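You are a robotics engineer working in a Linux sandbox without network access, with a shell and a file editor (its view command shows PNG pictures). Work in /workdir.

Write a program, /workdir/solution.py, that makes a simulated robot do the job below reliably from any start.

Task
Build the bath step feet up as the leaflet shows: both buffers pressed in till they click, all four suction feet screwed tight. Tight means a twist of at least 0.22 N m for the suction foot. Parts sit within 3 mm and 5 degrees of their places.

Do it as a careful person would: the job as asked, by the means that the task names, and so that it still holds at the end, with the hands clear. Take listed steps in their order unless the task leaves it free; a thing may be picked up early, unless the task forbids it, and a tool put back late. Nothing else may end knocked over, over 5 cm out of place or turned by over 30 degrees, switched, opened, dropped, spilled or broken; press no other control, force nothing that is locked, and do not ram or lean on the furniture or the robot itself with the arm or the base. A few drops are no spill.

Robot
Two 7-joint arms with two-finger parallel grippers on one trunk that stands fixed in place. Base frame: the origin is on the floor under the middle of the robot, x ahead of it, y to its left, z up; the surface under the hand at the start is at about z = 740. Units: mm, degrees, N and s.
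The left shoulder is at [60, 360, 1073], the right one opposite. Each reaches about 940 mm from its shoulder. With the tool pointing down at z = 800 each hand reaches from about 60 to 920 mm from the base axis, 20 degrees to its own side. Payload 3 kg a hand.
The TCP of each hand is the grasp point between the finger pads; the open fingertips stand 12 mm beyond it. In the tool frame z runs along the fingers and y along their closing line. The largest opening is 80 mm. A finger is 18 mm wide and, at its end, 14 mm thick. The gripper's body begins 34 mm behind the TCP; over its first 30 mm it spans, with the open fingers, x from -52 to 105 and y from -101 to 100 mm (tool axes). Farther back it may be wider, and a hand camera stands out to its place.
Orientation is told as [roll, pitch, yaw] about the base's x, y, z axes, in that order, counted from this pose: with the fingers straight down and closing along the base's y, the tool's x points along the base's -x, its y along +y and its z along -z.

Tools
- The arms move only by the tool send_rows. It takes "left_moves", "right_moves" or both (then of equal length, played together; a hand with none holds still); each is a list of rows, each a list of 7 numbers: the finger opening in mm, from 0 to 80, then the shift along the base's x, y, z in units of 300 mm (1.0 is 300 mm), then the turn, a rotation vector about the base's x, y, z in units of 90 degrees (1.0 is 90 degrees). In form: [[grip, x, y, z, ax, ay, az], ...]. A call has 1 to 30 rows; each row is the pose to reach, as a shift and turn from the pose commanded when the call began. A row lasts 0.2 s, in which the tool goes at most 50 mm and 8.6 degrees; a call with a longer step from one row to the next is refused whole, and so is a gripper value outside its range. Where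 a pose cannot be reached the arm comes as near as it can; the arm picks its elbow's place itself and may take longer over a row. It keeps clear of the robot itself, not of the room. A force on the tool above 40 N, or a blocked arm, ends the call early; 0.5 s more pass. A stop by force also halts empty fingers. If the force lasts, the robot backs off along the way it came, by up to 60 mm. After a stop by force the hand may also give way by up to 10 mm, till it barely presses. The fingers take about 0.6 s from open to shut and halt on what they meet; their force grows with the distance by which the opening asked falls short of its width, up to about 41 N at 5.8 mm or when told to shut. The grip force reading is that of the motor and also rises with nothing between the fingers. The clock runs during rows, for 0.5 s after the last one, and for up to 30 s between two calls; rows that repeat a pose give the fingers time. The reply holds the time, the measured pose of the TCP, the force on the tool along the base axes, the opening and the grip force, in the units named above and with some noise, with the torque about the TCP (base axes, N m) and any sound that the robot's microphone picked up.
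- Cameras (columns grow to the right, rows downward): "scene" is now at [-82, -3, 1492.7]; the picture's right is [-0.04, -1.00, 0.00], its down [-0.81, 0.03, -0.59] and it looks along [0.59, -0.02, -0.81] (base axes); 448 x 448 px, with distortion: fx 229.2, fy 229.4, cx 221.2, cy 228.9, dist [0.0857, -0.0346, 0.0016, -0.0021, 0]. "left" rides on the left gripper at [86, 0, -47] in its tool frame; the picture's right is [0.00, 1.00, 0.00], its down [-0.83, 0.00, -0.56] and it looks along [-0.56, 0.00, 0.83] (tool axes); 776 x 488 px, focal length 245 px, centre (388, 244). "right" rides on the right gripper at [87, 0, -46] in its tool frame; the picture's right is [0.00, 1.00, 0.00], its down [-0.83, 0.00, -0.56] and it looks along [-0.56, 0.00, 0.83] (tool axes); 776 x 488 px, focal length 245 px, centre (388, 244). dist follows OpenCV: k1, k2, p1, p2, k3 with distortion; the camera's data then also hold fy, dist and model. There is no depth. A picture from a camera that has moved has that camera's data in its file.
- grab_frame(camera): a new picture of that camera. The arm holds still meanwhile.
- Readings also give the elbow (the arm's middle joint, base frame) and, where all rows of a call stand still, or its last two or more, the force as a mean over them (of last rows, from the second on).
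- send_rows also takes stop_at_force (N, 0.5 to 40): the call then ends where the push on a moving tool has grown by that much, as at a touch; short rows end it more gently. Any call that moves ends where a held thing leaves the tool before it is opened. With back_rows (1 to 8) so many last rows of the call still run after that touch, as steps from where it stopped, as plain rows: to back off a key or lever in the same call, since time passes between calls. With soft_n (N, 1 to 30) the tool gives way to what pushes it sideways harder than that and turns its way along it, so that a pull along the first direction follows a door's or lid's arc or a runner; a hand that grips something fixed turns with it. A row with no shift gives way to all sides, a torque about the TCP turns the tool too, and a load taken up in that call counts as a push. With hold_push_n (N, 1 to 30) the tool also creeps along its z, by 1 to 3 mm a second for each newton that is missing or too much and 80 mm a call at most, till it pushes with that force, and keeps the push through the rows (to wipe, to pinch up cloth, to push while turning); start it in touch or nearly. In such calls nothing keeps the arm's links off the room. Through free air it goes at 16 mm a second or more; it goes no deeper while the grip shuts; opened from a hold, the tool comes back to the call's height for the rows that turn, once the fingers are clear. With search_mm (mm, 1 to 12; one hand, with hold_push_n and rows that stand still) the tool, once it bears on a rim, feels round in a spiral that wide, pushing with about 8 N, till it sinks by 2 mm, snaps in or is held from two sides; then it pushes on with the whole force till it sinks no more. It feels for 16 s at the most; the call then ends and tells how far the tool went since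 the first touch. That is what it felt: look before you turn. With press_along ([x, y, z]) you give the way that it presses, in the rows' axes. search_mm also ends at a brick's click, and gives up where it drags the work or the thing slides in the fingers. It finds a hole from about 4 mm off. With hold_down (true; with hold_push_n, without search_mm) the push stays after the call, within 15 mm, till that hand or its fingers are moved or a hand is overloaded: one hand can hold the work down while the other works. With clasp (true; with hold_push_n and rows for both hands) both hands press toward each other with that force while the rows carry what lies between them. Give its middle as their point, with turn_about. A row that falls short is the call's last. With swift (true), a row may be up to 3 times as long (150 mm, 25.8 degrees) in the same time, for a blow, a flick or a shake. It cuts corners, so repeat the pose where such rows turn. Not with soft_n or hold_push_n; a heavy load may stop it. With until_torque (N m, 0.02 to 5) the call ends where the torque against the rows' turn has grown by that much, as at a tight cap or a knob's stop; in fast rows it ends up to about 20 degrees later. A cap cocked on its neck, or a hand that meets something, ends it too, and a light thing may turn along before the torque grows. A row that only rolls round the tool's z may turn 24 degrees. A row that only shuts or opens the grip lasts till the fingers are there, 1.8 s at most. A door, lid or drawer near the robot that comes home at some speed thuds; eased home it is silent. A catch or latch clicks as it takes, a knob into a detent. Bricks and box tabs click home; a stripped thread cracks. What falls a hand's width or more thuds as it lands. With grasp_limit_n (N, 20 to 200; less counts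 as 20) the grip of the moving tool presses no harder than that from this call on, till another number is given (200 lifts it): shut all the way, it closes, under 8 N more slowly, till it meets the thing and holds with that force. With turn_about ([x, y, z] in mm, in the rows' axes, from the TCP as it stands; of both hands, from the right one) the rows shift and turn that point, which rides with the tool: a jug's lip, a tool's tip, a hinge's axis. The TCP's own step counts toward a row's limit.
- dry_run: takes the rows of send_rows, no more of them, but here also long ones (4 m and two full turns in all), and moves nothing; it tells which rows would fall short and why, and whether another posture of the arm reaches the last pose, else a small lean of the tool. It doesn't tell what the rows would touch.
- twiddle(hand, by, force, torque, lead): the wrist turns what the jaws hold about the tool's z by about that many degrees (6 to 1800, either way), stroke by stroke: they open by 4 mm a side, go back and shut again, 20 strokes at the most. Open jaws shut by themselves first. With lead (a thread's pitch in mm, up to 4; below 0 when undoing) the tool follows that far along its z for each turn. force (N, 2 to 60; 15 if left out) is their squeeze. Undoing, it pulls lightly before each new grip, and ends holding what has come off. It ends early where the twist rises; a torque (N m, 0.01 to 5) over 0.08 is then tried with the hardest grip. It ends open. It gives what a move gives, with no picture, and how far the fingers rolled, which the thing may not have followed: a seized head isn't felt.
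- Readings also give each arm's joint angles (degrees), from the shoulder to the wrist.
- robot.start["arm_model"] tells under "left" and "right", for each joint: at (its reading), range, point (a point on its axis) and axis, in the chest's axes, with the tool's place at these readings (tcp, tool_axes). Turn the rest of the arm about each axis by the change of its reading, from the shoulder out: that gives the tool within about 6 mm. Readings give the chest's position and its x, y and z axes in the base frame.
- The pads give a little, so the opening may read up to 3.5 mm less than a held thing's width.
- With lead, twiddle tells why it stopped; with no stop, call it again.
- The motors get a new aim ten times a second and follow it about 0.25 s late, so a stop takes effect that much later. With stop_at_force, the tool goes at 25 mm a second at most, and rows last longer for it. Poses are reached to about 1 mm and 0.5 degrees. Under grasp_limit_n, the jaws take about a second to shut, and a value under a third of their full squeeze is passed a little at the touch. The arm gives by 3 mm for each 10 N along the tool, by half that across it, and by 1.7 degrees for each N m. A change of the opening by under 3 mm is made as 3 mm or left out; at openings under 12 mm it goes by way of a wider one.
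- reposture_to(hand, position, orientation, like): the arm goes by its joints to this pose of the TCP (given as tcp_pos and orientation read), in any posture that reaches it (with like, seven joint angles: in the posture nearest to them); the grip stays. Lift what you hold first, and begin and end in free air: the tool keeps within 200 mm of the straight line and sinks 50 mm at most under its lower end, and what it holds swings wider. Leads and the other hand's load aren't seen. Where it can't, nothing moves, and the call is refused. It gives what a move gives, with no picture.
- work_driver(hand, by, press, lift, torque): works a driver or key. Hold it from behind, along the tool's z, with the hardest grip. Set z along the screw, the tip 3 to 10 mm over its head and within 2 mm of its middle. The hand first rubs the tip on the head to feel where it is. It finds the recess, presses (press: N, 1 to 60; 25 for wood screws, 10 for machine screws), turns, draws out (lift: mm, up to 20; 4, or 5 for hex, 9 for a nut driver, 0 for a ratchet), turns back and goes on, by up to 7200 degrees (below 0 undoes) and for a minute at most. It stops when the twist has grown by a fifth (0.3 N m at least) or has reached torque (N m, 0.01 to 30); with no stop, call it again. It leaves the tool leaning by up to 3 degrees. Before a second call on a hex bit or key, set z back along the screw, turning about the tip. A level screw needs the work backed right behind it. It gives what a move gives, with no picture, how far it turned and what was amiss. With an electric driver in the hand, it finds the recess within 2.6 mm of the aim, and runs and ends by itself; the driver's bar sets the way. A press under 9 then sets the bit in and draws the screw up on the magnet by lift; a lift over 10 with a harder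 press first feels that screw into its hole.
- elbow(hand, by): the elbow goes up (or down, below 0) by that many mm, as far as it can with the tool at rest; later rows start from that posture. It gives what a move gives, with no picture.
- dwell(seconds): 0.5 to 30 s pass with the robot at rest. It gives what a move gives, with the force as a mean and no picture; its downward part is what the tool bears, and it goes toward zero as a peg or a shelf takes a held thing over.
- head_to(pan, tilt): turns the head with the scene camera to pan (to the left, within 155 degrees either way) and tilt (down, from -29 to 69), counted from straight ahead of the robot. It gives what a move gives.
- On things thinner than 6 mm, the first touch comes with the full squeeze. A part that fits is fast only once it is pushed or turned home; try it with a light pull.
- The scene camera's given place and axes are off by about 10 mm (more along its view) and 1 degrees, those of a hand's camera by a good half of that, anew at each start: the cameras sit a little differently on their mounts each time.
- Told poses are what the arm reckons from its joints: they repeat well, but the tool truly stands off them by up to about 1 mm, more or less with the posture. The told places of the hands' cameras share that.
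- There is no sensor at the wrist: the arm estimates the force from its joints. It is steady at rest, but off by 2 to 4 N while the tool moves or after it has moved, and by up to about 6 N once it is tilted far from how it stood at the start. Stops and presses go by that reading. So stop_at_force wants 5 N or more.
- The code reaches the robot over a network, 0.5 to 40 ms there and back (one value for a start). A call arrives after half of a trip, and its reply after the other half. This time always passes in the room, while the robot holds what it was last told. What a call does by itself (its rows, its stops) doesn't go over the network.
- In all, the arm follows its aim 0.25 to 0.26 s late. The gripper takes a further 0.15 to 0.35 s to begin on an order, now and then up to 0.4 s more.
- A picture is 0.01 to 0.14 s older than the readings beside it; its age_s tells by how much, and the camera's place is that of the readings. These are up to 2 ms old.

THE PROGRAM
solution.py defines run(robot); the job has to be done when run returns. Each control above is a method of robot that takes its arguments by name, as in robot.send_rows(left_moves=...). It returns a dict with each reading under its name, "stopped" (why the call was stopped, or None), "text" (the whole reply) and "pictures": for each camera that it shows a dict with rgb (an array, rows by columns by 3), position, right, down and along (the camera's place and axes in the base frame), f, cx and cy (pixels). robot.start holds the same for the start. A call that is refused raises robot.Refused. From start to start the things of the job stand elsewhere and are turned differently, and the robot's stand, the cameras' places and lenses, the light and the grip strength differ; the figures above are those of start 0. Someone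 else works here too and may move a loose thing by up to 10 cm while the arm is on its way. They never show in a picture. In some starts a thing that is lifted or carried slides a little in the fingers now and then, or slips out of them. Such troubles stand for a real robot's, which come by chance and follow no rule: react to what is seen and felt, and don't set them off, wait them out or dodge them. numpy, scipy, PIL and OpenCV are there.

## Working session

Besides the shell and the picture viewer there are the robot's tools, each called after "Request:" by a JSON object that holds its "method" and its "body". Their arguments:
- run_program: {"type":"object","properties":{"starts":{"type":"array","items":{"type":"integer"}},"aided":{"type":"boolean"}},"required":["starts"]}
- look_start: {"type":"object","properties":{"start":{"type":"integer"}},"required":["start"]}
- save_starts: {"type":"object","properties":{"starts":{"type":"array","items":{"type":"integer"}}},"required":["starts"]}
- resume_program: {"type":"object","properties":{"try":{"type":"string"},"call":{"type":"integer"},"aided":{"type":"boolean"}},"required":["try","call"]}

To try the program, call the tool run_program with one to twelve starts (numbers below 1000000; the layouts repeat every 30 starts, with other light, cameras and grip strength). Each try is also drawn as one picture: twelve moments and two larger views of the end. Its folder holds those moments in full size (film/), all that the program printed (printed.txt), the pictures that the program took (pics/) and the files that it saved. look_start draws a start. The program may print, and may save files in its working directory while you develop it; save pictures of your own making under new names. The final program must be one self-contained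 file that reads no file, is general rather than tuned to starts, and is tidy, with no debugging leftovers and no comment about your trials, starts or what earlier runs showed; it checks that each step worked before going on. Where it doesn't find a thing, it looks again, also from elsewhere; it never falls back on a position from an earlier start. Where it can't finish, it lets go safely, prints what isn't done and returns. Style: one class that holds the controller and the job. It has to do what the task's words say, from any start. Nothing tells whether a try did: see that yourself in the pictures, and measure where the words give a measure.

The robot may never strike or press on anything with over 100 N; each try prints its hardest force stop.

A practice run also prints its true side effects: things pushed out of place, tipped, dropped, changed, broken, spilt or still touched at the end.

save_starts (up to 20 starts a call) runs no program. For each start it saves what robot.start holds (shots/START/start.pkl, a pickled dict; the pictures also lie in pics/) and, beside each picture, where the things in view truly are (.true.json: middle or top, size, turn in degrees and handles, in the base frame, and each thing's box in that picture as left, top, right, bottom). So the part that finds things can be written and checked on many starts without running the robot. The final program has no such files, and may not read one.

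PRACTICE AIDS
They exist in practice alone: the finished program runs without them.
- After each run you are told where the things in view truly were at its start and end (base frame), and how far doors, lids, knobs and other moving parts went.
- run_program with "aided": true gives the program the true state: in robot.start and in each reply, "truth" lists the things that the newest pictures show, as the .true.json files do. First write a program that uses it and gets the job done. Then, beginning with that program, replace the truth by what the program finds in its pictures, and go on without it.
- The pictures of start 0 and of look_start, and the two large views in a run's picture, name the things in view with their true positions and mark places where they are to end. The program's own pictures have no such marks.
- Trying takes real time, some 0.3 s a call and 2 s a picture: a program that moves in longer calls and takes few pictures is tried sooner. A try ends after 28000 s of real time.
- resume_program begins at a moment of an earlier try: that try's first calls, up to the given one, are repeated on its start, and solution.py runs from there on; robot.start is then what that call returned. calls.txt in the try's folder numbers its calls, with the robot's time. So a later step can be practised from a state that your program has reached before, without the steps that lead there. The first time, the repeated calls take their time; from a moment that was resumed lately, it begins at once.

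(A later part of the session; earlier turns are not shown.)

View /workdir/runs/018_start2/film.png

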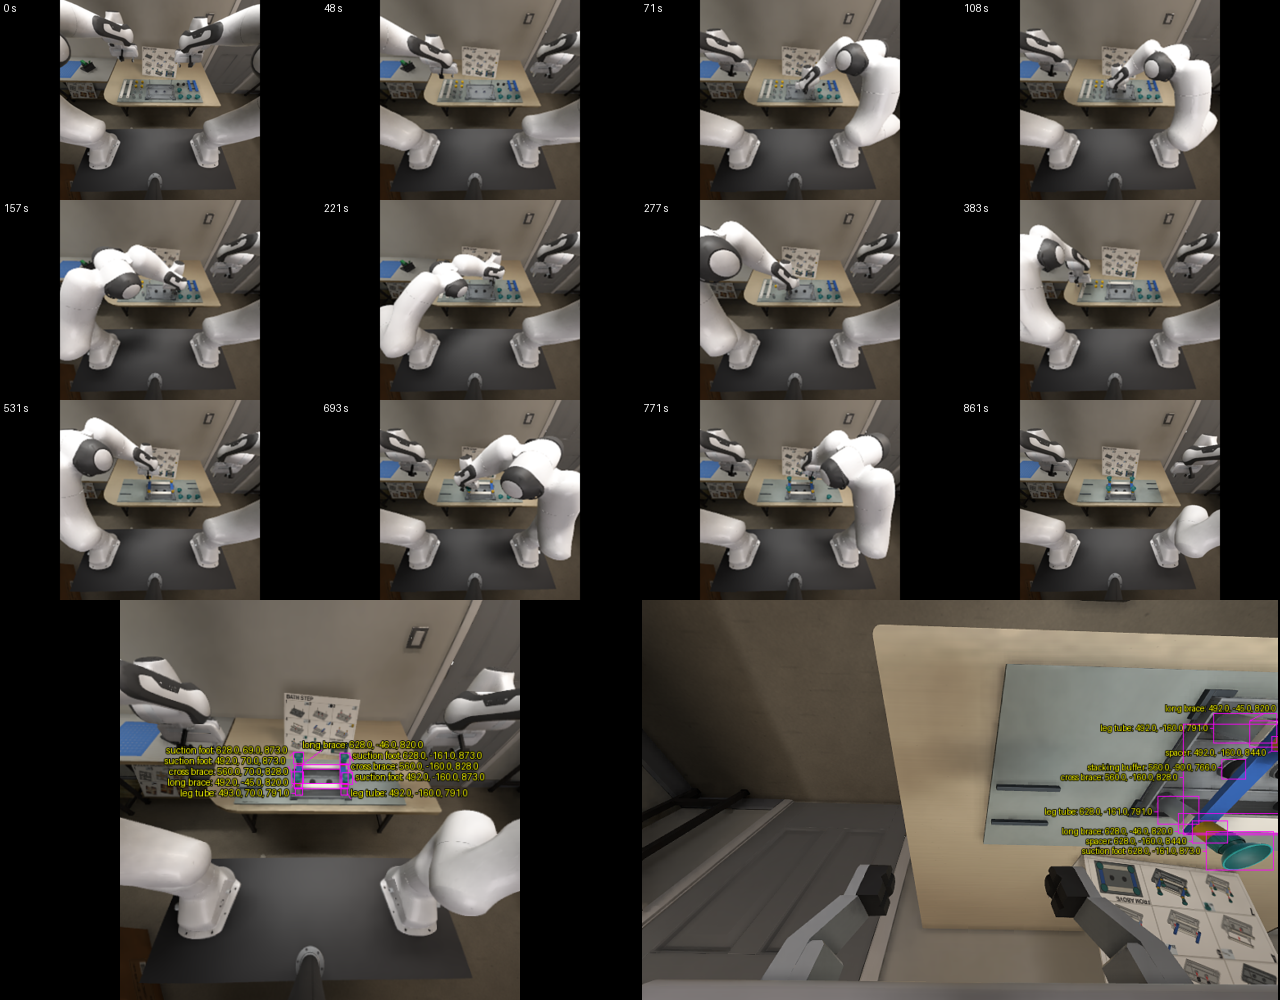

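```bash
cd /workdir && ls runs | tail -3 && grep -E "^\*|Trying|Stopped|stopped in|heard" runs/018_*/printed.txt | grep -v "survey\|confirm" | sed 's/array//g; s/  */ /g; s/, /,/g' | cut -c1-190
```

```text
016_start3
017_start2
018_start2
* calibrate_arm ('right',([-5.36,0.04,-6.72,-0.15,-0.02,-0.48]),([559.82,-45.36,752.89,0. ,0. ,0.07])) cpu6.3
* calibrate_arm ('left',([ 4.35,-8.28,-7.74,-0.03,0.56,-0.03]),([560.92,-43.39,751.48,0. ,0. ,0.33])) cpu4.3
* take ('buffer',([ -0.48,0. ,-23.41,0. ,-0.04,0. ])) cpu1.6
* track_held ('buffer',([ 0.24,-0.06,-23.63,0.02,-0.56,0. ]),([0.44,0.45]),([560.51,-90.48,793.91]),'') cpu0.0
* track_tread (([559.65,-45.54,753.07,0. ,0. ,0.13]),([0.56,0.56])) cpu0.0
 #39 t69.7 feel_down<put_on r [560.0 -90.2 779.8] [0.0 0.6 -0.1] F[0.1 -0.9 1.5] T[0.04 -0.03 0.03] o29.9 stopped in row 5 (right hand): touch
* put_on ('buffer',([559.48,-90.42,779.11,-0.05,0.56,0.07]),'over seat',0.7) cpu0.2
 #43 t74.9 feel_down<click_home r [559.2 -90.2 790.7] [0.0 0.5 -0.1] F[1.5 0.8 1.0] T[-0.1 0.12 0.06] o0.0 stopped in row 5 (right hand): touch
 #45 t77.5 press<click_home r [559.0 -90.4 789.4] [0.0 0.4 -0.1] F[-10.7 -5.9 30.9] T[-0.17 0.3 0.05] o0.0 heard: snap
* mount =========== buffer (0,-45,0) t=80.9 cpu1.9
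* take ('buffer',([ 0.06,0. ,-23.83,0. ,-0.02,0. ])) cpu1.5
* track_held ('buffer',([ -0.14,-0.06,-23.53,0.05,-0.87,0. ]),([0.48,0.45]),([559.11,-0.93,794.24]),'') cpu0.1
* track_tread (([560.07,-45.47,753.12,0. ,0. ,0.1 ]),([0.54,0.54])) cpu0.0
* put_on ('buffer',([560.44,-0.51,779.12,-0.12,0.85,-14.92]),'over seat',0.5) cpu0.2
 #66 t105.8 feel_down<click_home r [560.2 -0.8 790.8] [-0.2 0.9 -14.8] F[1.3 -0.8 0.4] T[0.17 0.14 0.09] o0.0 stopped in row 4 (right hand): touch
 #68 t108.5 press<click_home r [559.8 -1.0 789.3] [-0.2 0.6 -14.9] F[-10.8 -9.2 28.6] T[-0.01 0.16 -0.02] o0.0 heard: snap
* mount =========== buffer (0,45,0) t=111.6 cpu1.9
* take FAILED [0.1]
Trying again: the leg tube is no longer where it was.
* take ('leg tube',([ 1.86,0. ,-45.8 ,0. ,0.06,0. ])) cpu1.4
* track_held ('leg tube',([ 0.97,0.28,-45.47,-0.64,0.2 ,0. ]),([0.67,0.67]),([ 492.37,-158.51,910.77]),'TRUE [491.0,-160.0,911.0] yaw45.0 tilt1') cpu0.1
* track_tread (([560.68,-42.83,751.88,0. ,0. ,0.33]),([0.56,0.56])) cpu0.1
* put_on ('leg tube',([ 492.24,-158.98,811.1 ,0.63,-0.21,0.3 ]),'over seat',84.2) cpu0.2
 #108 t167.8 feel_down<push_home l [493.2 -159.1 865.5] [0.2 39.9 90.6] F[2.5 2.4 1.5] T[-0.22 0.21 -0.27] o13.7 stopped in row 8 (left hand): touch
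* mount =========== leg tube (-68,-115,0) t=181.3 cpu3.2
* take ('leg tube',([ 0.21,0. ,-46.7 ,0. ,0.12,0. ])) cpu1.8
* track_held ('leg tube',([ -0.9 ,0.18,-46.31,-0.76,0.43,0. ]),([0.65,0.65]),([ 628.18,-156.73,911.15]),'TRUE [627.0,-158.0,912.0] yaw-89.0 tilt1') cpu0.1
* track_tread (([561.1 ,-43.98,751.68,0. ,0. ,0.39]),([0.58,0.58])) cpu0.0
* put_on ('leg tube',([ 630.11,-159.26,812.02,0.7 ,-0.41,0.37]),'over seat',83.9) cpu0.2
 #152 t229.4 feel_down<push_home l [630.0 -158.0 866.7] [-0.5 40.1 90.0] F[2.3 0.9 0.5] T[0.11 0.2 -0.27] o14.4 stopped in row 9 (left hand): touch
 #162 t242.8 press<push_home l [630.0 -158.6 830.8] [-0.4 40.2 89.9] F[1.0 4.0 -0.8] T[-0.35 0.09 -0.3] o14.4 stopped in row 3 (left hand): the force on the tool passed its limit at 40 N (th
* mount =========== leg tube (68,-115,0) t=245.1 cpu2.3
* take ('leg tube',([ 2.05,0. ,-46.06,0. ,-0.04,0. ])) cpu1.6
* track_held ('leg tube',([ 1.17,1.29,-45.78,0.7 ,0.3 ,-0. ]),([0.58,0.58]),([491.51,71.85,910.72]),'TRUE [491.0,71.0,911.0] yaw0.0 tilt1') cpu0.1
* track_tread (([562.63,-43.8 ,751.56,0. ,0. ,0.41]),([0.56,0.56])) cpu0.1
* put_on ('leg tube',([492.38,69.79,811.24,-0.7 ,-0.27,15.43]),'over seat',85.0) cpu0.2
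 #193 t288.1 feel_down<push_home l [494.4 70.7 863.8] [0.1 40.0 90.6] F[1.2 1.2 1.3] T[-0.08 0.22 -0.28] o13.7 stopped in row 9 (left hand): touch
* mount =========== leg tube (-68,115,0) t=300.1 cpu2.1
* take ('leg tube',([ 1.6 ,0. ,-46.64,0. ,0.01,0. ])) cpu1.4
* track_held ('leg tube',([ 0.33,-0.15,-46.17,-1.21,0.31,0. ]),([0.7,0.7]),([628.46,72.27,910.81]),'TRUE [628.0,71.0,911.0] yaw-90.0 tilt1') cpu0.1
* track_tread (([562.53,-44.49,751.49,0. ,0. ,0.24]),([0.56,0.56])) cpu0.0
* put_on ('leg tube',([629.64,69.81,811.56,1.21,-0.29,0.22]),'over seat',84.6) cpu0.2
 #230 t338.6 feel_down<push_home l [629.5 70.8 865.5] [-0.1 40.0 89.9] F[0.2 3.2 -0.4] T[-0.29 0.19 -0.06] o14.4 stopped in row 8 (left hand): touch
* mount =========== leg tube (68,115,0) t=352.1 cpu1.9
* take ('long brace',([ 14.34,0. ,-2.19,0. ,-27.74,0. ])) cpu1.1
* track_held ('long brace',([ 14.62,0.71,-2.17,0.15,-27.58,-0.22]),([0.65,0.64]),([632.04,-43.14,889.37]),'TRUE [630.0,-44.0,891.0] yaw-90.0 tilt1') cpu0.1
* track_tread (([562.41,-45.11,751.5 ,0. ,0. ,0.34]),([0.68,0.68])) cpu0.0
 #254 t374.9 feel_down<put_on l [629.2 -34.2 823.5] [0.2 27.8 -89.6] F[-4.1 1.5 3.3] T[-0.23 -0.38 -0.27] o27.4 stopped in row 20 (left hand): touch
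* put_on ('long brace',([628.64,-33.82,823.93,0.11,27.53,-89.47]),'over seat',-0.4) cpu0.2
* mount =========== long brace (68,0,90) t=377.2 cpu1.3
* take ('long brace',([ 14.66,0. ,-1.86,0. ,-27.85,0. ])) cpu1.1
* track_held ('long brace',([ 14.76,0.7 ,-2.05,0.18,-27.79,-0.19]),([0.62,0.62]),([495.45,-44.13,889.37]),'TRUE [494.0,-45.0,891.0] yaw-90.0 tilt0') cpu0.1
* track_tread (([563. ,-44.08,751.54,0. ,0. ,0.39]),([0.62,0.62])) cpu0.0
* put_on ('long brace',([493.45,-33.3 ,823.84,0.03,27.68,-89.45]),'over seat',-0.7) cpu0.2
* mount =========== long brace (-68,0,90) t=401.9 cpu1.3
* take ('cross brace',([ 1.24,0. ,-7.02,0. ,-7.82,0. ])) cpu0.9
* track_held ('cross brace',([ 1.24,-0.05,-7.34,0.03,-7.75,-0.16]),([0.6,0.6]),([560.29,69.72,890.87]),'TRUE [560.0,70.0,891.0] yaw0.0 tilt0') cpu0.1
* track_tread (([561.23,-46.06,752.86,0. ,0. ,0.17]),([0.52,0.52])) cpu0.0
* put_on ('cross brace',([560.57,69.14,832.18,-0.07,7.75,0.25]),'over seat',-0.7) cpu0.2
* mount =========== cross brace (0,115,0) t=427.4 cpu1.1
* take ('cross brace',([ 0.83,0. ,-9.94,0. ,-8.05,0. ])) cpu0.7
* track_held ('cross brace',([ 0.82,-0.06,-10.12,0.07,-8.2 ,-0.16]),([0.62,0.62]),([ 561.21,-161.04,890.63]),'TRUE [561.0,-160.0,890.0] yaw0.0 tilt0') cpu0.1
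* track_tread (([560.53,-45.95,753.27,0. ,0. ,0.17]),([0.54,0.54])) cpu0.0
 #303 t447.8 feel_down<put_on r [562.5 -160.9 835.1] [-0.2 8.1 0.3] F[-0.8 0.4 1.6] T[0.03 -0.13 0.05] o27.0 stopped in row 17 (right hand): touch
* put_on ('cross brace',([ 561.54,-160.77,835.34,-0.12,8.26,0.19]),'over seat',-0.2) cpu0.2
* mount =========== cross brace (0,-115,0) t=450.1 cpu0.9
* take ('spacer',([ 0.99,0. ,-20.3 ,0. ,-0.01,0. ])) cpu0.7
* track_held ('spacer',([ 0.44,0.84,-19.88,0.1 ,-0.65,0. ]),([0.64,0.63]),([ 494.17,-158.45,897.41]),'TRUE [494.0,-160.0,898.0] yaw-60.0 tilt0') cpu0.1
* track_tread (([561.44,-43.98,751.84,0. ,0. ,0.35]),([0.57,0.57])) cpu0.1
 #320 t471.6 feel_down<put_on l [494.0 -160.7 852.1] [-0.1 0.6 0.5] F[-1.1 4.2 1.5] T[-0.45 -0.07 -0.05] o27.4 stopped in row 14 (left hand): touch
* put_on ('spacer',([ 493.95,-160.45,851.83,-0.1 ,0.62,0.37]),'over seat',0.3) cpu0.2
* mount =========== spacer (-68,-115,0) t=473.7 cpu1.1
* take ('spacer',([ 0.26,0. ,-19.7 ,0. ,-0.08,0. ])) cpu0.6
* track_held ('spacer',([ -0.28,0.77,-19.24,-0.07,-0.82,-0. ]),([0.68,0.68]),([ 629.32,-157.97,897.88]),'TRUE [629.0,-159.0,898.0] yaw-135.0 tilt0') cpu0.0
* track_tread (([561.59,-44.66,751.68,0. ,0. ,0.31]),([0.52,0.52])) cpu0.0
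* put_on ('spacer',([ 630.7 ,-160.22,850.89,-0.02,0.8 ,0.3 ]),'over seat',0.6) cpu0.1
* mount =========== spacer (68,-115,0) t=495.6 cpu0.8
* take ('spacer',([ 1.71,0. ,-19.15,0. ,-0.11,0. ])) cpu0.6
* track_held ('spacer',([ 1.19,0.7 ,-18.76,-0.26,-0.78,-0. ]),([0.65,0.48]),([491.85,70.85,897.7 ]),'TRUE [492.0,69.0,898.0] yaw-15.0 tilt0') cpu0.1
* track_tread (([562.15,-43.77,751.69,0. ,0. ,0.42]),([0.56,0.56])) cpu0.1
 #352 t517.1 feel_down<put_on l [492.9 69.3 851.0] [0.3 0.7 0.4] F[-0.2 1.2 1.8] T[-0.09 0.09 -0.14] o26.6 stopped in row 15 (left hand): touch
* put_on ('spacer',([492.51,69.64,850.4 ,0.27,0.79,0.46]),'over seat',0.6) cpu0.2
* mount =========== spacer (-68,115,0) t=519.3 cpu0.9
* take ('spacer',([ 1.57,0. ,-19.66,0. ,-0.24,0. ])) cpu0.7
* track_held ('spacer',([ 0.88,0.77,-19.15,-0.05,-0.89,0. ]),([0.64,0.64]),([627.33,72.24,898.08]),'TRUE [627.0,71.0,898.0] yaw-90.0 tilt0') cpu0.1
* track_tread (([562.42,-44.5 ,751.47,0. ,0. ,0.28]),([0.48,0.48])) cpu0.0
 #368 t537.0 feel_down<put_on l [629.6 70.1 851.2] [-0.5 0.7 0.3] F[-2.5 0.7 0.6] T[-0.02 -0.33 -0.02] o27.4 stopped in row 14 (left hand): touch
* put_on ('spacer',([629.47,69.88,850.69,-0.02,0.91,0.32]),'over seat',0.5) cpu0.2
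* mount =========== spacer (68,115,0) t=539.1 cpu1.0
* take ('suction foot',([ 1.01,0. ,-32.3 ,0. ,-0.38,0. ])) cpu0.6
* track_held ('suction foot',([ 0.63,-0.19,-31.8 ,-0.01,-0.55,-0. ]),([0.6,0.6]),([627.69,69.04,904.02]),'TRUE [627.0,70.0,903.0] yaw-135.0 tilt1') cpu0.1
* track_tread (([561.77,-46.53,753.06,0. ,0. ,0.08]),([0.59,0.58])) cpu0.0
* put_on ('suction foot',([628.63,68.62,888.49,-0.07,0.59,0.08]),'over seat',3.6) cpu0.2
 #410 t613.6 screw_tight<mount r [627.4 69.7 888.5] [-0.1 0.1 -20.9] F[1.3 0.9 0.7] T[-0.01 0.28 -0.25] o47.2 stopped in row 16 (right hand): the torque grew by the amount asked
 #414 t618.3 screw_tight<mount r [629.0 68.9 888.2] [-0.2 0.0 -15.4] F[1.6 0.7 0.6] T[-0.04 0.2 -0.3] o47.2 stopped in row 4 (right hand): the torque grew by the amount asked
* mount =========== suction foot (68,115,0) t=621.0 cpu1.3
* take ('suction foot',([ -0.39,0. ,-31.6 ,0. ,0.09,0. ])) cpu0.6
* track_held ('suction foot',([ -0.56,-0.39,-31.07,-0.54,-0.37,-0. ]),([0.51,0.51]),([493.65,68.56,904.33]),'TRUE [493.0,69.0,903.0] yaw-165.0 tilt0') cpu0.1
* track_tread (([560.77,-46.11,752.88,0. ,0. ,0.26]),([0.58,0.58])) cpu0.0
 #431 t640.5 feel_down<put_on r [492.9 68.8 891.9] [0.3 0.4 0.4] F[0.6 0.1 1.1] T[0.09 0.05 0.08] o47.2 stopped in row 6 (right hand): touch
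* put_on ('suction foot',([492.62,68.62,887.89,0.54,0.4 ,0.21]),'over seat',4.0) cpu0.2
 #456 t693.2 screw_tight<mount r [491.6 69.6 887.7] [-0.2 0.0 -26.4] F[0.4 -0.7 1.2] T[-0.36 0.36 -0.38] o47.5 stopped in row 17 (right hand): the torque grew by the amount asked
 #460 t697.8 screw_tight<mount r [493.0 69.0 888.4] [-0.2 -0.1 -17.7] F[0.8 1.2 0.8] T[-0.07 0.21 -0.44] o46.8 stopped in row 3 (right hand): the torque grew by the amount asked
* mount =========== suction foot (-68,115,0) t=701.1 cpu1.2
* take ('suction foot',([ 0.23,0. ,-32.7 ,0. ,0.09,0. ])) cpu0.5
* track_held ('suction foot',([ -0.37,-0.22,-31.75,-0.05,-0.36,-0. ]),([0.6,0.6]),([ 628.51,-161.18,904.85]),'TRUE [629.0,-160.0,903.0] yaw-135.0 tilt0') cpu0.1
* track_tread (([559.33,-45.88,753.39,0. ,0. ,0.11]),([0.52,0.52])) cpu0.0
 #477 t718.7 feel_down<put_on r [628.2 -161.2 892.7] [-0.1 0.4 0.1] F[0.7 -1.9 0.1] T[0.14 0.06 0.02] o47.2 stopped in row 5 (right hand): touch
* put_on ('suction foot',([ 628.13,-160.7 ,888.99,-0.02,0.39,0.03]),'over seat',3.7) cpu0.2
 #502 t770.8 screw_tight<mount r [628.6 -161.3 888.9] [0.0 -0.3 -20.9] F[1.2 1.1 0.3] T[-0.07 0.19 -0.35] o47.2 stopped in row 16 (right hand): the torque grew by the amount asked
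 #506 t775.4 screw_tight<mount r [627.7 -160.9 888.8] [-0.1 -0.1 -18.7] F[0.7 0.3 0.4] T[0.06 0.0 -0.59] o46.4 stopped in row 4 (right hand): the torque grew by the amount asked
* mount =========== suction foot (68,-115,0) t=778.6 cpu1.2
* take ('suction foot',([ 1.63,0. ,-31.84,0. ,0.04,0. ])) cpu0.6
* track_held ('suction foot',([ -0.62,-0.44,-31.16,-0.56,-0.36,-0. ]),([0.45,0.46]),([ 489.62,-161.17,904.29]),'TRUE [489.0,-160.0,903.0] yaw-90.0 tilt1') cpu0.1
* track_tread (([559.67,-46.17,753.25,0. ,0. ,-0.03]),([0.61,0.61])) cpu0.0
 #523 t794.6 feel_down<put_on r [492.3 -160.8 892.3] [0.7 0.4 -0.2] F[-0.5 0.6 1.6] T[0.05 0.0 0.22] o47.2 stopped in row 6 (right hand): touch
* put_on ('suction foot',([ 492.22,-160.91,888.51,0.54,0.43,-0.1 ]),'over seat',3.8) cpu0.2
 #548 t849.0 screw_tight<mount r [491.5 -160.7 888.9] [-0.2 0.2 -27.8] F[0.4 0.2 0.8] T[0.36 0.05 -0.46] o46.8 stopped in row 17 (right hand): the torque grew by the amount asked
 #552 t853.5 screw_tight<mount r [491.8 -160.8 887.7] [-0.1 -0.1 -18.8] F[-0.4 0.4 1.3] T[-0.44 0.05 -0.57] o47.5 stopped in row 3 (right hand): the torque grew by the amount asked
* mount =========== suction foot (-68,-115,0) t=856.6 cpu1.3
```

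```bash
cd /workdir && sed 's/array//g; s/  */ /g; s/, /,/g' runs/018_*/printed.txt | awk '/ #7[2-9] | #8[0-9] | #9[0-9] | #1[01][0-9] |#15[0-9] |#16[0-3] /{print; p=1; next} /^ #/{p=0} p{print}' | cut -c1-230; stat -c '%y %n' runs/018_start2/* | head; stat -c '%y' solution.py
```

```text
 #72 t114.9 park<travel r [520.2 -525.1 1009.4] [0.3 0.2 0.2] F[1.3 -0.7 0.4] T[-0.04 0.12 0.0] o79.9
 #73 t116.6 travel<survey l [530.5 246.0 986.3] [-0.1 -0.1 0.0] F[0.3 3.2 0.0] T[-0.31 0.16 -0.17] o79.9
 #74 PIC 20 survey<find
* survey leg (481,161) leg (551,162) leg (551,226) leg (481,226) long(596,289) long(595,355) spac(701,227) spac(631,227) spac(701,162) spac(631,162) cpu1.2
 #75 t120.4 travel<take l [481.0 161.0 846.6] [-0.3 0.0 45.1] F[0.3 1.2 1.1] T[-0.12 -0.04 -0.12] o46.1
 #76 PIC 21 take<place
* confirm FAILED [0.1]
* take FAILED [0.1]
Trying again: the leg tube is no longer where it was.
 #77 t121.4 release<let_go l [480.9 161.0 846.7] [-0.3 0.0 45.1] F[0.4 1.2 1.0] T[-0.13 -0.03 -0.12] o61.9
 #78 t122.5 release<let_go l [481.6 161.0 942.1] [-0.3 0.0 45.1] F[-0.7 0.9 -1.0] T[-0.12 0.02 -0.16] o61.9
 #79 t124.4 travel<survey l [531.1 246.4 986.8] [-0.3 0.0 0.2] F[-0.6 0.8 0.3] T[-0.13 -0.16 -0.18] o79.9
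 #80 PIC 22 survey<find
* survey leg (551,162) leg (550,226) leg (514,136) leg (481,226) long(596,289) long(595,355) spac(701,227) spac(701,162) spac(631,162) spac(631,227) cpu1.2
 #81 t130.4 travel<take l [551.5 161.7 847.6] [-0.1 -0.1 -135.0] F[-1.2 0.6 -0.1] T[0.0 -0.21 -0.03] o46.1
 #82 PIC 23 take<place
* confirm ('leg tube',([551.07,160.66,751.48,0. ,0. ,0. ]),([0.59]),'TRUE [550.0,160.0,777.0] yaw-90.0 tilt0') cpu0.0
 #83 t131.2 take<place l [551.3 160.3 832.6] [-0.1 -0.1 -135.0] F[-0.2 0.0 1.1] T[0.08 -0.13 -0.09] o46.1
 #84 t133.3 feel_down<take l [551.4 160.0 797.6] [-0.1 -0.1 -135.0] F[0.0 1.4 2.0] T[-0.1 -0.02 -0.05] o46.1
 #85 t135.0 take<place l [551.3 160.0 797.4] [-0.1 -0.1 -135.0] F[0.0 1.4 1.9] T[-0.11 -0.02 -0.05] o26.6
 #86 PIC 24 take<place
* confirm ('leg tube',([551.82,158.89,751.48,0. ,0. ,0. ]),([0.46]),'TRUE [551.0,159.0,777.0] yaw-90.0 tilt1') cpu0.0
* take ('leg tube',([ 1.86,0. ,-45.8 ,0. ,0.06,0. ])) cpu1.4
 #87 t140.3 travel<line_up l [491.3 -159.0 931.0] [-0.1 -0.1 -0.1] F[-0.4 1.3 1.1] T[-0.27 -0.16 -0.06] o26.6
 #88 PIC 25 line_up<put_on
* track_held ('leg tube',([ 0.97,0.28,-45.47,-0.64,0.2 ,0. ]),([0.67,0.67]),([ 492.37,-158.51,910.77]),'TRUE [491.0,-160.0,911.0] yaw45.0 tilt1') cpu0.1
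* track_tread (([560.68,-42.83,751.88,0. ,0. ,0.33]),([0.56,0.56])) cpu0.1
 #89 t141.2 creep_to<put_on l [491.9 -159.4 925.5] [0.4 -0.1 0.5] F[-1.8 2.5 0.2] T[-0.36 -0.21 0.0] o26.6
 #90 t142.1 creep_to<put_on l [492.8 -158.9 919.6] [0.9 -0.6 0.0] F[-0.4 2.1 0.9] T[-0.27 -0.07 -0.02] o26.6
 #91 t142.8 creep_to<put_on l [491.7 -159.2 916.3] [0.3 -0.1 0.5] F[1.3 1.7 0.2] T[-0.29 0.1 -0.03] o26.6
 #92 t144.3 press<put_on l [492.0 -159.2 909.9] [0.3 -0.2 0.5] F[-0.2 4.7 5.9] T[-0.44 -0.01 -0.13] o26.6
 #93 t145.9 press<put_on l [492.6 -159.7 905.6] [0.3 -0.2 0.5] F[-1.5 5.2 13.6] T[-0.18 -0.09 -0.08] o26.6
 #94 t147.4 press<put_on l [492.4 -159.5 896.2] [0.2 -0.3 0.5] F[-1.6 2.2 14.6] T[0.03 -0.2 -0.02] o26.6
 #95 t148.5 press<put_on l [492.4 -159.5 895.3] [0.3 -0.2 0.5] F[-1.7 3.5 15.4] T[0.12 -0.14 -0.03] o26.6
 #96 t149.2 press<put_on l [492.2 -159.3 895.3] [0.2 -0.3 0.5] F[2.0 -2.6 1.8] T[-0.1 -0.28 -0.03] o26.6
* put_on ('leg tube',([ 492.24,-158.98,811.1 ,0.63,-0.21,0.3 ]),'over seat',84.2) cpu0.2
 #97 t150.8 press<push_home l [492.5 -159.6 893.6] [0.3 -0.2 0.5] F[-1.7 2.8 15.3] T[0.12 -0.12 -0.07] o26.6
 #98 t152.3 press<push_home l [492.5 -159.4 885.3] [0.2 -0.3 0.5] F[-0.8 2.5 13.9] T[0.02 0.09 -0.07] o26.6
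 #99 t153.8 press<push_home l [492.8 -159.6 875.8] [0.3 -0.2 0.5] F[0.0 4.0 14.7] T[-0.06 0.25 -0.02] o26.6
 #100 t155.4 press<push_home l [492.6 -159.4 866.9] [0.2 -0.3 0.5] F[-1.1 2.9 13.7] T[-0.04 0.19 -0.13] o26.6
 #101 t156.9 press<push_home l [492.7 -159.4 857.3] [0.2 -0.3 0.5] F[-2.5 2.3 13.5] T[-0.03 -0.03 -0.09] o26.6
 #102 t158.4 press<push_home l [492.6 -159.6 848.7] [0.2 -0.3 0.5] F[-3.0 3.6 14.1] T[0.01 0.04 -0.08] o26.6
 #103 t159.6 press<push_home l [492.6 -159.4 845.8] [0.2 -0.3 0.5] F[-2.5 3.8 14.8] T[0.01 0.03 -0.11] o26.6
 #104 t160.3 press<push_home l [492.5 -159.4 845.8] [0.2 -0.3 0.5] F[1.6 -1.2 0.3] T[-0.13 -0.04 -0.13] o26.6
 #105 t161.4 push_home<mount l [492.1 -159.1 845.8] [0.4 -0.1 0.4] F[-0.6 1.3 1.8] T[-0.07 0.04 -0.15] o43.6
 #106 t162.3 push_home<mount l [492.3 -158.6 902.6] [0.4 -0.2 0.5] F[1.1 0.8 -1.1] T[-0.14 0.11 -0.14] o43.6
 #107 t165.4 push_home<mount l [493.0 -158.7 902.9] [0.1 40.1 90.8] F[1.5 1.1 -0.3] T[-0.22 0.08 -0.28] o13.7
 #108 t167.8 feel_down<push_home l [493.2 -159.1 865.5] [0.2 39.9 90.6] F[2.5 2.4 1.5] T[-0.22 0.21 -0.27] o13.7 stopped in row 8 (left hand): touch
 #109 t169.4 press<push_home l [493.1 -159.1 862.8] [0.1 40.2 90.6] F[0.2 3.3 13.7] T[-0.25 0.28 -0.27] o13.7
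 #110 t170.9 press<push_home l [493.4 -159.1 854.0] [0.1 40.2 90.6] F[-1.1 2.4 14.4] T[-0.04 0.32 -0.32] o13.7
 #111 t172.4 press<push_home l [493.5 -158.9 845.1] [0.2 40.3 90.6] F[-2.7 2.4 13.9] T[-0.18 0.33 -0.17] o13.7
 #112 t173.9 press<push_home l [493.6 -159.0 836.0] [0.2 40.2 90.7] F[-1.9 1.5 14.4] T[0.02 0.38 -0.24] o13.7
 #113 t175.5 press<push_home l [493.7 -159.0 830.7] [0.1 40.4 90.6] F[-2.8 0.9 21.4] T[0.05 0.49 -0.22] o13.7
 #114 t176.8 press<push_home l [493.7 -159.0 830.7] [0.1 40.6 90.6] F[-5.2 2.9 32.4] T[0.07 0.58 -0.22] o13.7
 #115 t177.9 press<push_home l [493.8 -159.0 830.6] [0.0 40.7 90.5] F[-6.1 3.7 36.4] T[0.07 0.61 -0.21] o13.7
 #116 t179.1 press<push_home l [492.8 -158.4 830.9] [0.2 39.9 90.6] F[2.0 -1.1 -0.1] T[0.06 0.35 -0.35] o13.7
 #117 t180.0 release<mount l [492.8 -158.5 830.8] [-0.5 39.9 90.2] F[2.5 -0.7 0.7] T[0.1 0.4 -0.37] o29.5
 #118 t181.3 release<mount l [493.2 -158.9 941.7] [-0.5 39.9 90.2] F[1.4 3.0 -0.8] T[-0.26 0.2 -0.4] o29.5
* mount =========== leg tube (-68,-115,0) t=181.3 cpu3.2
 #119 t184.6 travel<survey l [530.1 247.8 986.6] [-0.2 -0.1 -0.4] F[-0.8 -0.1 -0.4] T[0.01 -0.12 -0.28] o79.9
 #150 t223.4 push_home<mount l [629.2 -159.4 903.0] [0.9 -0.2 0.7] F[-1.1 3.0 -1.7] T[-0.36 -0.11 -0.23] o44.3
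 #151 t226.7 push_home<mount l [630.6 -157.4 902.8] [-0.5 40.0 89.9] F[1.8 2.0 0.0] T[-0.17 0.22 -0.36] o14.4
 #152 t229.4 feel_down<push_home l [630.0 -158.0 866.7] [-0.5 40.1 90.0] F[2.3 0.9 0.5] T[0.11 0.2 -0.27] o14.4 stopped in row 9 (left hand): touch
 #153 t230.9 press<push_home l [630.2 -158.1 866.5] [-0.3 40.3 90.1] F[-1.6 3.0 15.8] T[0.15 0.46 -0.27] o14.8
 #154 t232.4 press<push_home l [630.1 -158.4 859.7] [-0.6 40.5 89.8] F[-3.1 2.2 21.3] T[0.15 0.31 -0.13] o14.8
 #155 t233.8 press<push_home l [630.2 -158.4 854.4] [-0.6 40.5 89.8] F[-2.1 2.9 21.5] T[0.16 0.43 -0.25] o14.8
 #156 t235.1 press<push_home l [630.2 -158.2 848.3] [-0.5 40.4 89.8] F[-2.3 4.2 21.4] T[0.04 0.48 -0.26] o15.1
 #157 t236.4 press<push_home l [630.1 -158.6 842.7] [-0.6 40.5 89.8] F[-3.5 3.2 22.8] T[0.16 0.42 -0.17] o15.1
 #158 t237.8 press<push_home l [630.1 -158.7 836.9] [-0.6 40.5 89.8] F[-3.7 3.4 21.7] T[0.1 0.38 -0.2] o15.1
 #159 t239.1 press<push_home l [630.2 -158.5 831.4] [-0.6 40.5 89.8] F[-3.8 5.4 20.2] T[-0.21 0.29 -0.18] o15.1
 #160 t240.4 press<push_home l [630.2 -158.6 830.6] [-0.6 40.6 89.8] F[-6.8 6.8 29.6] T[-0.17 0.37 -0.23] o15.1
 #161 t241.5 press<push_home l [630.3 -158.6 830.5] [-0.6 40.7 89.8] F[-8.7 7.8 34.8] T[-0.16 0.42 -0.24] o15.1
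 #162 t242.8 press<push_home l [630.0 -158.6 830.8] [-0.4 40.2 89.9] F[1.0 4.0 -0.8] T[-0.35 0.09 -0.3] o14.4 stopped in row 3 (left hand): the force on the tool passed its limit at 40 N (the readings are from after the stop)
 #163 t243.9 release<mount l [629.9 -158.6 830.8] [-0.4 40.2 89.9] F[0.9 3.7 -1.6] T[-0.35 0.07 -0.28] o30.2
1970-01-01 00:00:00.000000000 +0000 runs/018_start2/calls.txt
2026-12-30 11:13:11.845427258 +0000 runs/018_start2/film
1970-01-01 00:00:00.000000000 +0000 runs/018_start2/film.png
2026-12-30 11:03:17.720138528 +0000 runs/018_start2/pics
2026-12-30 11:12:39.961428690 +0000 runs/018_start2/printed.txt
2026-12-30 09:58:37.164433128 +0000 runs/018_start2/solution.py
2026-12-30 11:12:39.961428690 +0000 runs/018_start2/states.pkl
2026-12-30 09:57:52.513630216 +0000
```

```bash
cd /workdir/runs/018_start2 && ls -l --time-style=full-iso pics | awk '{print $7,$9}' | grep png | awk 'NR%6==1' | head -30; ls -l --time-style=full-iso film | head -5; head -5 calls.txt; for d in ../01[3-7]_*; do echo $d $(stat -c '%y' $d/solution.py | cut -c12-19) $(stat -c '%y' $d/pics | cut -c12-19) $(stat -c '%y' $d/printed.txt | cut -c12-19) $(tail -1 $d/calls.txt | cut -c1-40); done
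```

```text
00:00:00.000000000 000_left.png
00:00:00.000000000 011_right.png
00:00:00.000000000 027_left.png
00:00:00.000000000 062_right.png
00:00:00.000000000 098_left.png
00:00:00.000000000 151_left.png
00:00:00.000000000 237_left.png
00:00:00.000000000 285_left.png
00:00:00.000000000 314_right.png
00:00:00.000000000 337_right.png
00:00:00.000000000 366_left.png
00:00:00.000000000 389_left.png
00:00:00.000000000 417_right.png
00:00:00.000000000 472_right.png
00:00:00.000000000 562_right.png
total 1844
-rw-r--r-- 1 agent agent 174583 1970-01-01 00:00:00.000000000 +0000 00_0s.png
-rw-r--r-- 1 agent agent 159053 1970-01-01 00:00:00.000000000 +0000 01_48s.png
-rw-r--r-- 1 agent agent 155031 1970-01-01 00:00:00.000000000 +0000 02_71s.png
-rw-r--r-- 1 agent agent 153795 1970-01-01 00:00:00.000000000 +0000 03_108s.png
1 1.9 s send_rows
2 3.9 s send_rows
3 3.9 s grab_frame
4 8.1 s send_rows
5 8.1 s grab_frame
../013_start0 03:55:38 04:14:57 04:14:57 53 264.3 s send_rows
../014_start0 04:50:44 05:15:26 05:16:00 167 262.0 s send_rows
../015_start2 08:02:33 08:26:46 08:27:18 155 293.0 s send_rows
../016_start2 09:20:49 09:21:47 09:21:59 22 38.9 s send_rows
../016_start3 09:20:49 09:21:53 09:22:04 22 39.8 s send_rows
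../017_start2 09:24:41 09:27:06 09:27:12 58 95.1 s send_rows
```

```bash
cd /workdir && grep -h "click_home" runs/015_*/printed.txt runs/018_*/printed.txt | cut -c1-170; sed 's/array//g; s/  */ /g; s/, /,/g' runs/018_*/printed.txt | awk '/ #3[7-9][0-9] | #4[01][0-9] /{print}' | cut -c1-150 | sed -n 6,48p
```

```text
  #95 t199.8 click_home<mount r [556.8 -90.5 780.3] [0.3 0.5 0.2] F[1.5 -1.0 0.5] T[0.18 0.18 0.0] o46.8
  #96 t200.5 click_home<mount r [556.8 -90.6 799.3] [0.3 0.5 0.2] F[1.4 -0.3 0.6] T[0.14 0.1 0.04] o46.8
  #97 t202.0 click_home<mount r [555.8 -90.6 799.5] [-0.2 0.5 0.2] F[1.9 0.0 0.7] T[-0.01 0.21 0.05] o0.0
  #98 t203.4 feel_down<click_home r [556.0 -90.4 790.5] [-0.2 0.4 0.2] F[-0.7 -2.1 6.8] T[0.08 0.06 0.01] o0.0
  #99 t204.7 press<click_home r [556.1 -90.1 790.2] [-0.3 0.4 0.2] F[-6.1 -5.2 20.9] T[-0.02 0.16 0.0] o0.0
  #100 t206.0 press<click_home r [555.5 -90.4 789.4] [-0.2 0.3 0.2] F[-11.3 -8.8 34.9] T[-0.09 0.25 0.04] o0.0 heard: snap
  #101 t206.9 press<click_home r [555.5 -90.4 789.6] [-0.2 0.4 0.2] F[1.4 -1.4 2.1] T[0.06 0.08 0.01] o0.0
  #118 t230.2 click_home<mount r [558.4 0.3 779.4] [-0.3 0.6 -15.2] F[0.0 0.2 0.7] T[0.02 0.04 0.11] o46.8
  #119 t230.9 click_home<mount r [558.3 0.1 798.7] [-0.3 0.6 -15.2] F[1.8 -0.5 1.4] T[0.04 0.22 -0.08] o46.8
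  #120 t232.4 click_home<mount r [557.3 0.1 799.3] [-0.4 1.0 -15.3] F[1.8 -0.4 1.4] T[0.15 0.18 0.07] o0.0
  #121 t233.7 feel_down<click_home r [557.7 0.1 790.5] [-0.3 0.9 -15.3] F[0.4 -1.3 6.2] T[0.05 0.07 -0.03] o0.0
  #122 t235.1 press<click_home r [557.7 0.3 790.0] [-0.4 0.8 -15.3] F[-0.8 -4.7 13.3] T[-0.1 -0.01 0.05] o0.0 heard: snap
  #123 t236.0 press<click_home r [557.3 -0.1 789.6] [-0.4 1.0 -15.3] F[1.0 -0.9 1.5] T[0.13 0.12 0.01] o0.0
  #40 t70.9 click_home<mount r [560.0 -90.2 779.8] [0.0 0.6 -0.1] F[0.1 -0.9 0.8] T[0.05 -0.02 0.04] o47.9
  #41 t71.6 click_home<mount r [559.1 -90.1 799.5] [0.1 0.5 -0.1] F[2.1 0.0 -0.2] T[0.02 0.26 0.0] o47.9
  #42 t73.1 click_home<mount r [559.0 -89.9 799.2] [0.1 0.5 -0.1] F[1.7 0.0 -0.3] T[-0.02 0.17 -0.05] o0.0
  #43 t74.9 feel_down<click_home r [559.2 -90.2 790.7] [0.0 0.5 -0.1] F[1.5 0.8 1.0] T[-0.1 0.12 0.06] o0.0 stopped in row 5 (right hand): touch
  #44 t76.2 press<click_home r [559.5 -90.1 790.3] [0.0 0.5 -0.1] F[-3.4 -2.1 16.0] T[-0.17 0.22 0.06] o0.0
  #45 t77.5 press<click_home r [559.0 -90.4 789.4] [0.0 0.4 -0.1] F[-10.7 -5.9 30.9] T[-0.17 0.3 0.05] o0.0 heard: snap
  #46 t78.5 press<click_home r [558.9 -90.5 789.6] [0.0 0.5 -0.1] F[1.6 1.5 0.9] T[-0.07 0.12 0.05] o0.0
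  #63 t101.8 click_home<mount r [560.5 -0.1 779.7] [-0.2 0.9 -14.8] F[1.0 -1.1 0.6] T[0.11 0.13 0.05] o47.9
  #64 t102.5 click_home<mount r [559.7 -0.6 798.4] [-0.2 0.9 -14.8] F[1.1 -1.2 -1.6] T[0.12 0.13 0.12] o47.9
  #65 t104.0 click_home<mount r [559.8 -0.6 798.5] [-0.1 0.9 -14.8] F[1.1 -1.1 -1.3] T[0.1 0.12 0.1] o0.0
  #66 t105.8 feel_down<click_home r [560.2 -0.8 790.8] [-0.2 0.9 -14.8] F[1.3 -0.8 0.4] T[0.17 0.14 0.09] o0.0 stopped in row 4 (right hand): touch
  #67 t107.1 press<click_home r [560.6 -0.6 790.4] [-0.2 0.9 -14.8] F[-3.5 -4.0 14.2] T[0.08 0.26 0.03] o0.0
  #68 t108.5 press<click_home r [559.8 -1.0 789.3] [-0.2 0.6 -14.9] F[-10.8 -9.2 28.6] T[-0.01 0.16 -0.02] o0.0 heard: snap
  #69 t109.4 press<click_home r [559.7 -0.9 789.5] [-0.2 0.9 -14.8] F[0.3 -0.9 2.9] T[0.14 0.12 0.04] o0.0
 #375 PIC 71 take<place
 #376 t547.9 take<place r [479.4 -420.7 819.9] [0.1 0.5 45.1] F[2.0 0.1 0.7] T[0.06 0.18 0.05] o68.0
 #377 t550.0 feel_down<take r [479.7 -420.7 784.9] [0.1 0.5 45.1] F[1.1 -0.3 -0.2] T[-0.01 0.18 -0.01] o68.0
 #378 t551.9 take<place r [479.5 -420.8 785.0] [0.1 0.5 45.1] F[1.1 -0.2 -0.5] T[0.05 0.07 0.04] o47.5
 #379 PIC 72 take<place
 #380 t556.2 travel<line_up r [626.8 69.1 918.5] [-0.1 0.9 0.3] F[1.4 -0.4 -0.1] T[0.07 0.25 0.06] o47.2
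 #381 PIC 73 line_up<put_on
 #382 t557.1 creep_to<put_on r [628.1 68.7 913.3] [0.0 0.9 0.3] F[1.5 -0.6 0.8] T[0.08 0.07 0.04] o47.2
 #383 t558.0 creep_to<put_on r [628.1 68.7 906.8] [-0.1 0.9 0.3] F[1.2 -0.3 0.8] T[0.0 0.2 0.22] o47.2
 #384 t558.7 creep_to<put_on r [628.9 68.3 903.3] [-0.1 0.4 -0.2] F[0.4 -0.4 0.4] T[0.05 0.09 0.14] o47.2
 #385 t560.3 feel_down<put_on r [628.6 68.7 892.1] [0.0 0.2 -0.2] F[-0.6 1.2 5.3] T[-0.15 0.02 -0.06] o47.2
 #386 t563.8 screw_tight<mount r [629.2 69.2 891.9] [0.1 0.5 -89.9] F[0.6 0.5 4.4] T[0.04 0.16 0.1] o47.2
 #387 t565.3 screw_tight<mount r [629.2 69.2 891.8] [0.0 0.4 -89.9] F[0.2 -0.8 0.7] T[0.12 0.0 0.03] o64.1
 #388 t567.5 screw_tight<mount r [627.9 68.0 891.6] [-0.1 0.7 90.5] F[0.9 -0.3 0.0] T[0.08 0.04 0.07] o64.1
 #389 t569.1 screw_tight<mount r [628.6 68.3 891.7] [-0.1 0.6 90.1] F[3.2 1.3 0.0] T[-0.01 0.04 0.06] o47.5
 #390 t571.4 screw_tight<mount r [628.8 69.9 891.3] [0.1 0.6 -90.2] F[5.4 3.3 2.2] T[0.21 0.19 0.06] o47.2
 #391 t573.0 screw_tight<mount r [628.8 69.9 891.2] [0.1 0.6 -90.5] F[1.6 -1.5 -0.3] T[0.2 0.23 0.01] o64.1
 #392 t575.1 screw_tight<mount r [628.2 68.1 890.6] [0.0 0.5 90.5] F[-0.3 -0.5 0.3] T[0.01 0.09 -0.04] o64.1
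 #393 t576.9 screw_tight<mount r [628.5 68.1 891.1] [0.0 0.5 90.4] F[0.1 0.2 0.0] T[-0.03 -0.02 -0.05] o47.5
 #394 t579.2 screw_tight<mount r [628.5 69.9 890.8] [0.1 0.5 -90.2] F[2.2 4.7 2.8] T[-0.05 0.2 -0.06] o47.2
 #395 t580.6 screw_tight<mount r [628.5 69.9 890.6] [0.0 0.4 -90.4] F[0.6 0.2 0.9] T[-0.02 0.06 0.07] o64.1
 #396 t582.7 screw_tight<mount r [627.7 68.4 890.6] [-0.2 0.3 90.5] F[0.4 -1.7 0.1] T[0.01 0.05 0.03] o64.1
 #397 t584.6 screw_tight<mount r [628.2 68.0 890.3] [0.0 0.2 90.4] F[1.1 -1.7 0.5] T[0.09 0.11 0.02] o47.5
 #398 t586.9 screw_tight<mount r [628.2 70.6 890.1] [0.0 0.4 -90.0] F[2.3 2.6 2.0] T[0.03 0.09 0.0] o47.2
 #399 t588.4 screw_tight<mount r [628.2 70.5 889.9] [0.0 0.3 -90.2] F[0.4 -1.2 0.2] T[0.2 -0.02 0.07] o64.1
 #400 t590.6 screw_tight<mount r [628.3 68.4 890.8] [0.1 0.3 90.5] F[2.0 -0.7 0.1] T[0.08 0.14 0.15] o64.1
 #401 t592.0 screw_tight<mount r [628.2 68.6 890.0] [0.1 0.3 90.3] F[1.1 -0.1 0.2] T[-0.01 0.06 0.09] o47.5
 #402 t594.3 screw_tight<mount r [628.5 69.7 889.3] [0.1 0.3 -90.0] F[1.8 4.4 3.6] T[-0.07 0.17 0.12] o47.2
 #403 t595.7 screw_tight<mount r [628.6 69.6 889.2] [0.1 0.3 -90.2] F[0.4 -0.4 1.7] T[0.07 0.02 0.15] o64.1
 #404 t597.8 screw_tight<mount r [627.8 68.7 889.5] [-0.1 0.5 90.7] F[0.5 1.4 -0.1] T[-0.12 0.06 0.03] o64.1
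 #405 t599.4 screw_tight<mount r [628.2 68.5 889.1] [0.0 0.5 90.3] F[0.5 1.2 0.5] T[-0.03 0.13 0.05] o47.2
 #406 t604.8 screw_tight<mount r [628.4 69.9 888.8] [0.1 0.3 -89.9] F[0.6 1.9 4.1] T[-0.1 0.2 0.01] o47.2
 #407 t605.9 screw_tight<mount r [628.2 68.0 886.7] [0.0 0.3 -89.9] F[2.1 0.5 0.6] T[-0.03 0.25 0.02] o64.1
 #408 t608.0 screw_tight<mount r [628.2 68.0 888.2] [0.3 0.6 90.5] F[-0.2 -0.3 0.4] T[0.06 0.03 0.18] o64.1
 #409 t609.7 screw_tight<mount r [628.4 67.9 888.5] [0.0 0.6 90.3] F[0.1 -0.2 0.6] T[0.04 0.09 0.11] o47.2
 #410 t613.6 screw_tight<mount r [627.4 69.7 888.5] [-0.1 0.1 -20.9] F[1.3 0.9 0.7] T[-0.01 0.28 -0.25] o47.2 stopped in row 16 (right hand): the torq
 #411 t614.7 screw_tight<mount r [627.4 69.7 888.5] [-0.2 0.2 -19.9] F[1.6 0.3 1.3] T[-0.06 0.1 0.03] o64.1
 #412 t615.4 screw_tight<mount r [628.7 68.5 888.4] [-0.2 0.2 -9.6] F[0.5 -0.8 0.5] T[0.1 0.04 -0.11] o64.1
 #413 t617.1 screw_tight<mount r [629.0 69.0 888.3] [-0.2 0.1 -9.8] F[0.2 -1.1 3.4] T[0.11 0.02 -0.04] o47.2
 #414 t618.3 screw_tight<mount r [629.0 68.9 888.2] [-0.2 0.0 -15.4] F[1.6 0.7 0.6] T[-0.04 0.2 -0.3] o47.2 stopped in row 4 (right hand): the torque 
 #415 t619.2 screw_tight<mount r [629.0 68.8 888.0] [-0.2 0.0 -14.3] F[2.1 -0.5 -0.3] T[-0.03 0.21 0.1] o64.1
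 #416 t620.1 release<mount r [629.0 68.8 888.0] [-0.2 0.0 -14.3] F[2.1 -0.5 -0.4] T[-0.04 0.2 0.09] o79.9
 #417 t621.0 release<mount r [628.8 68.5 943.0] [-0.2 0.0 -14.3] F[1.5 0.0 0.9] T[0.07 0.09 0.03] o79.9
```

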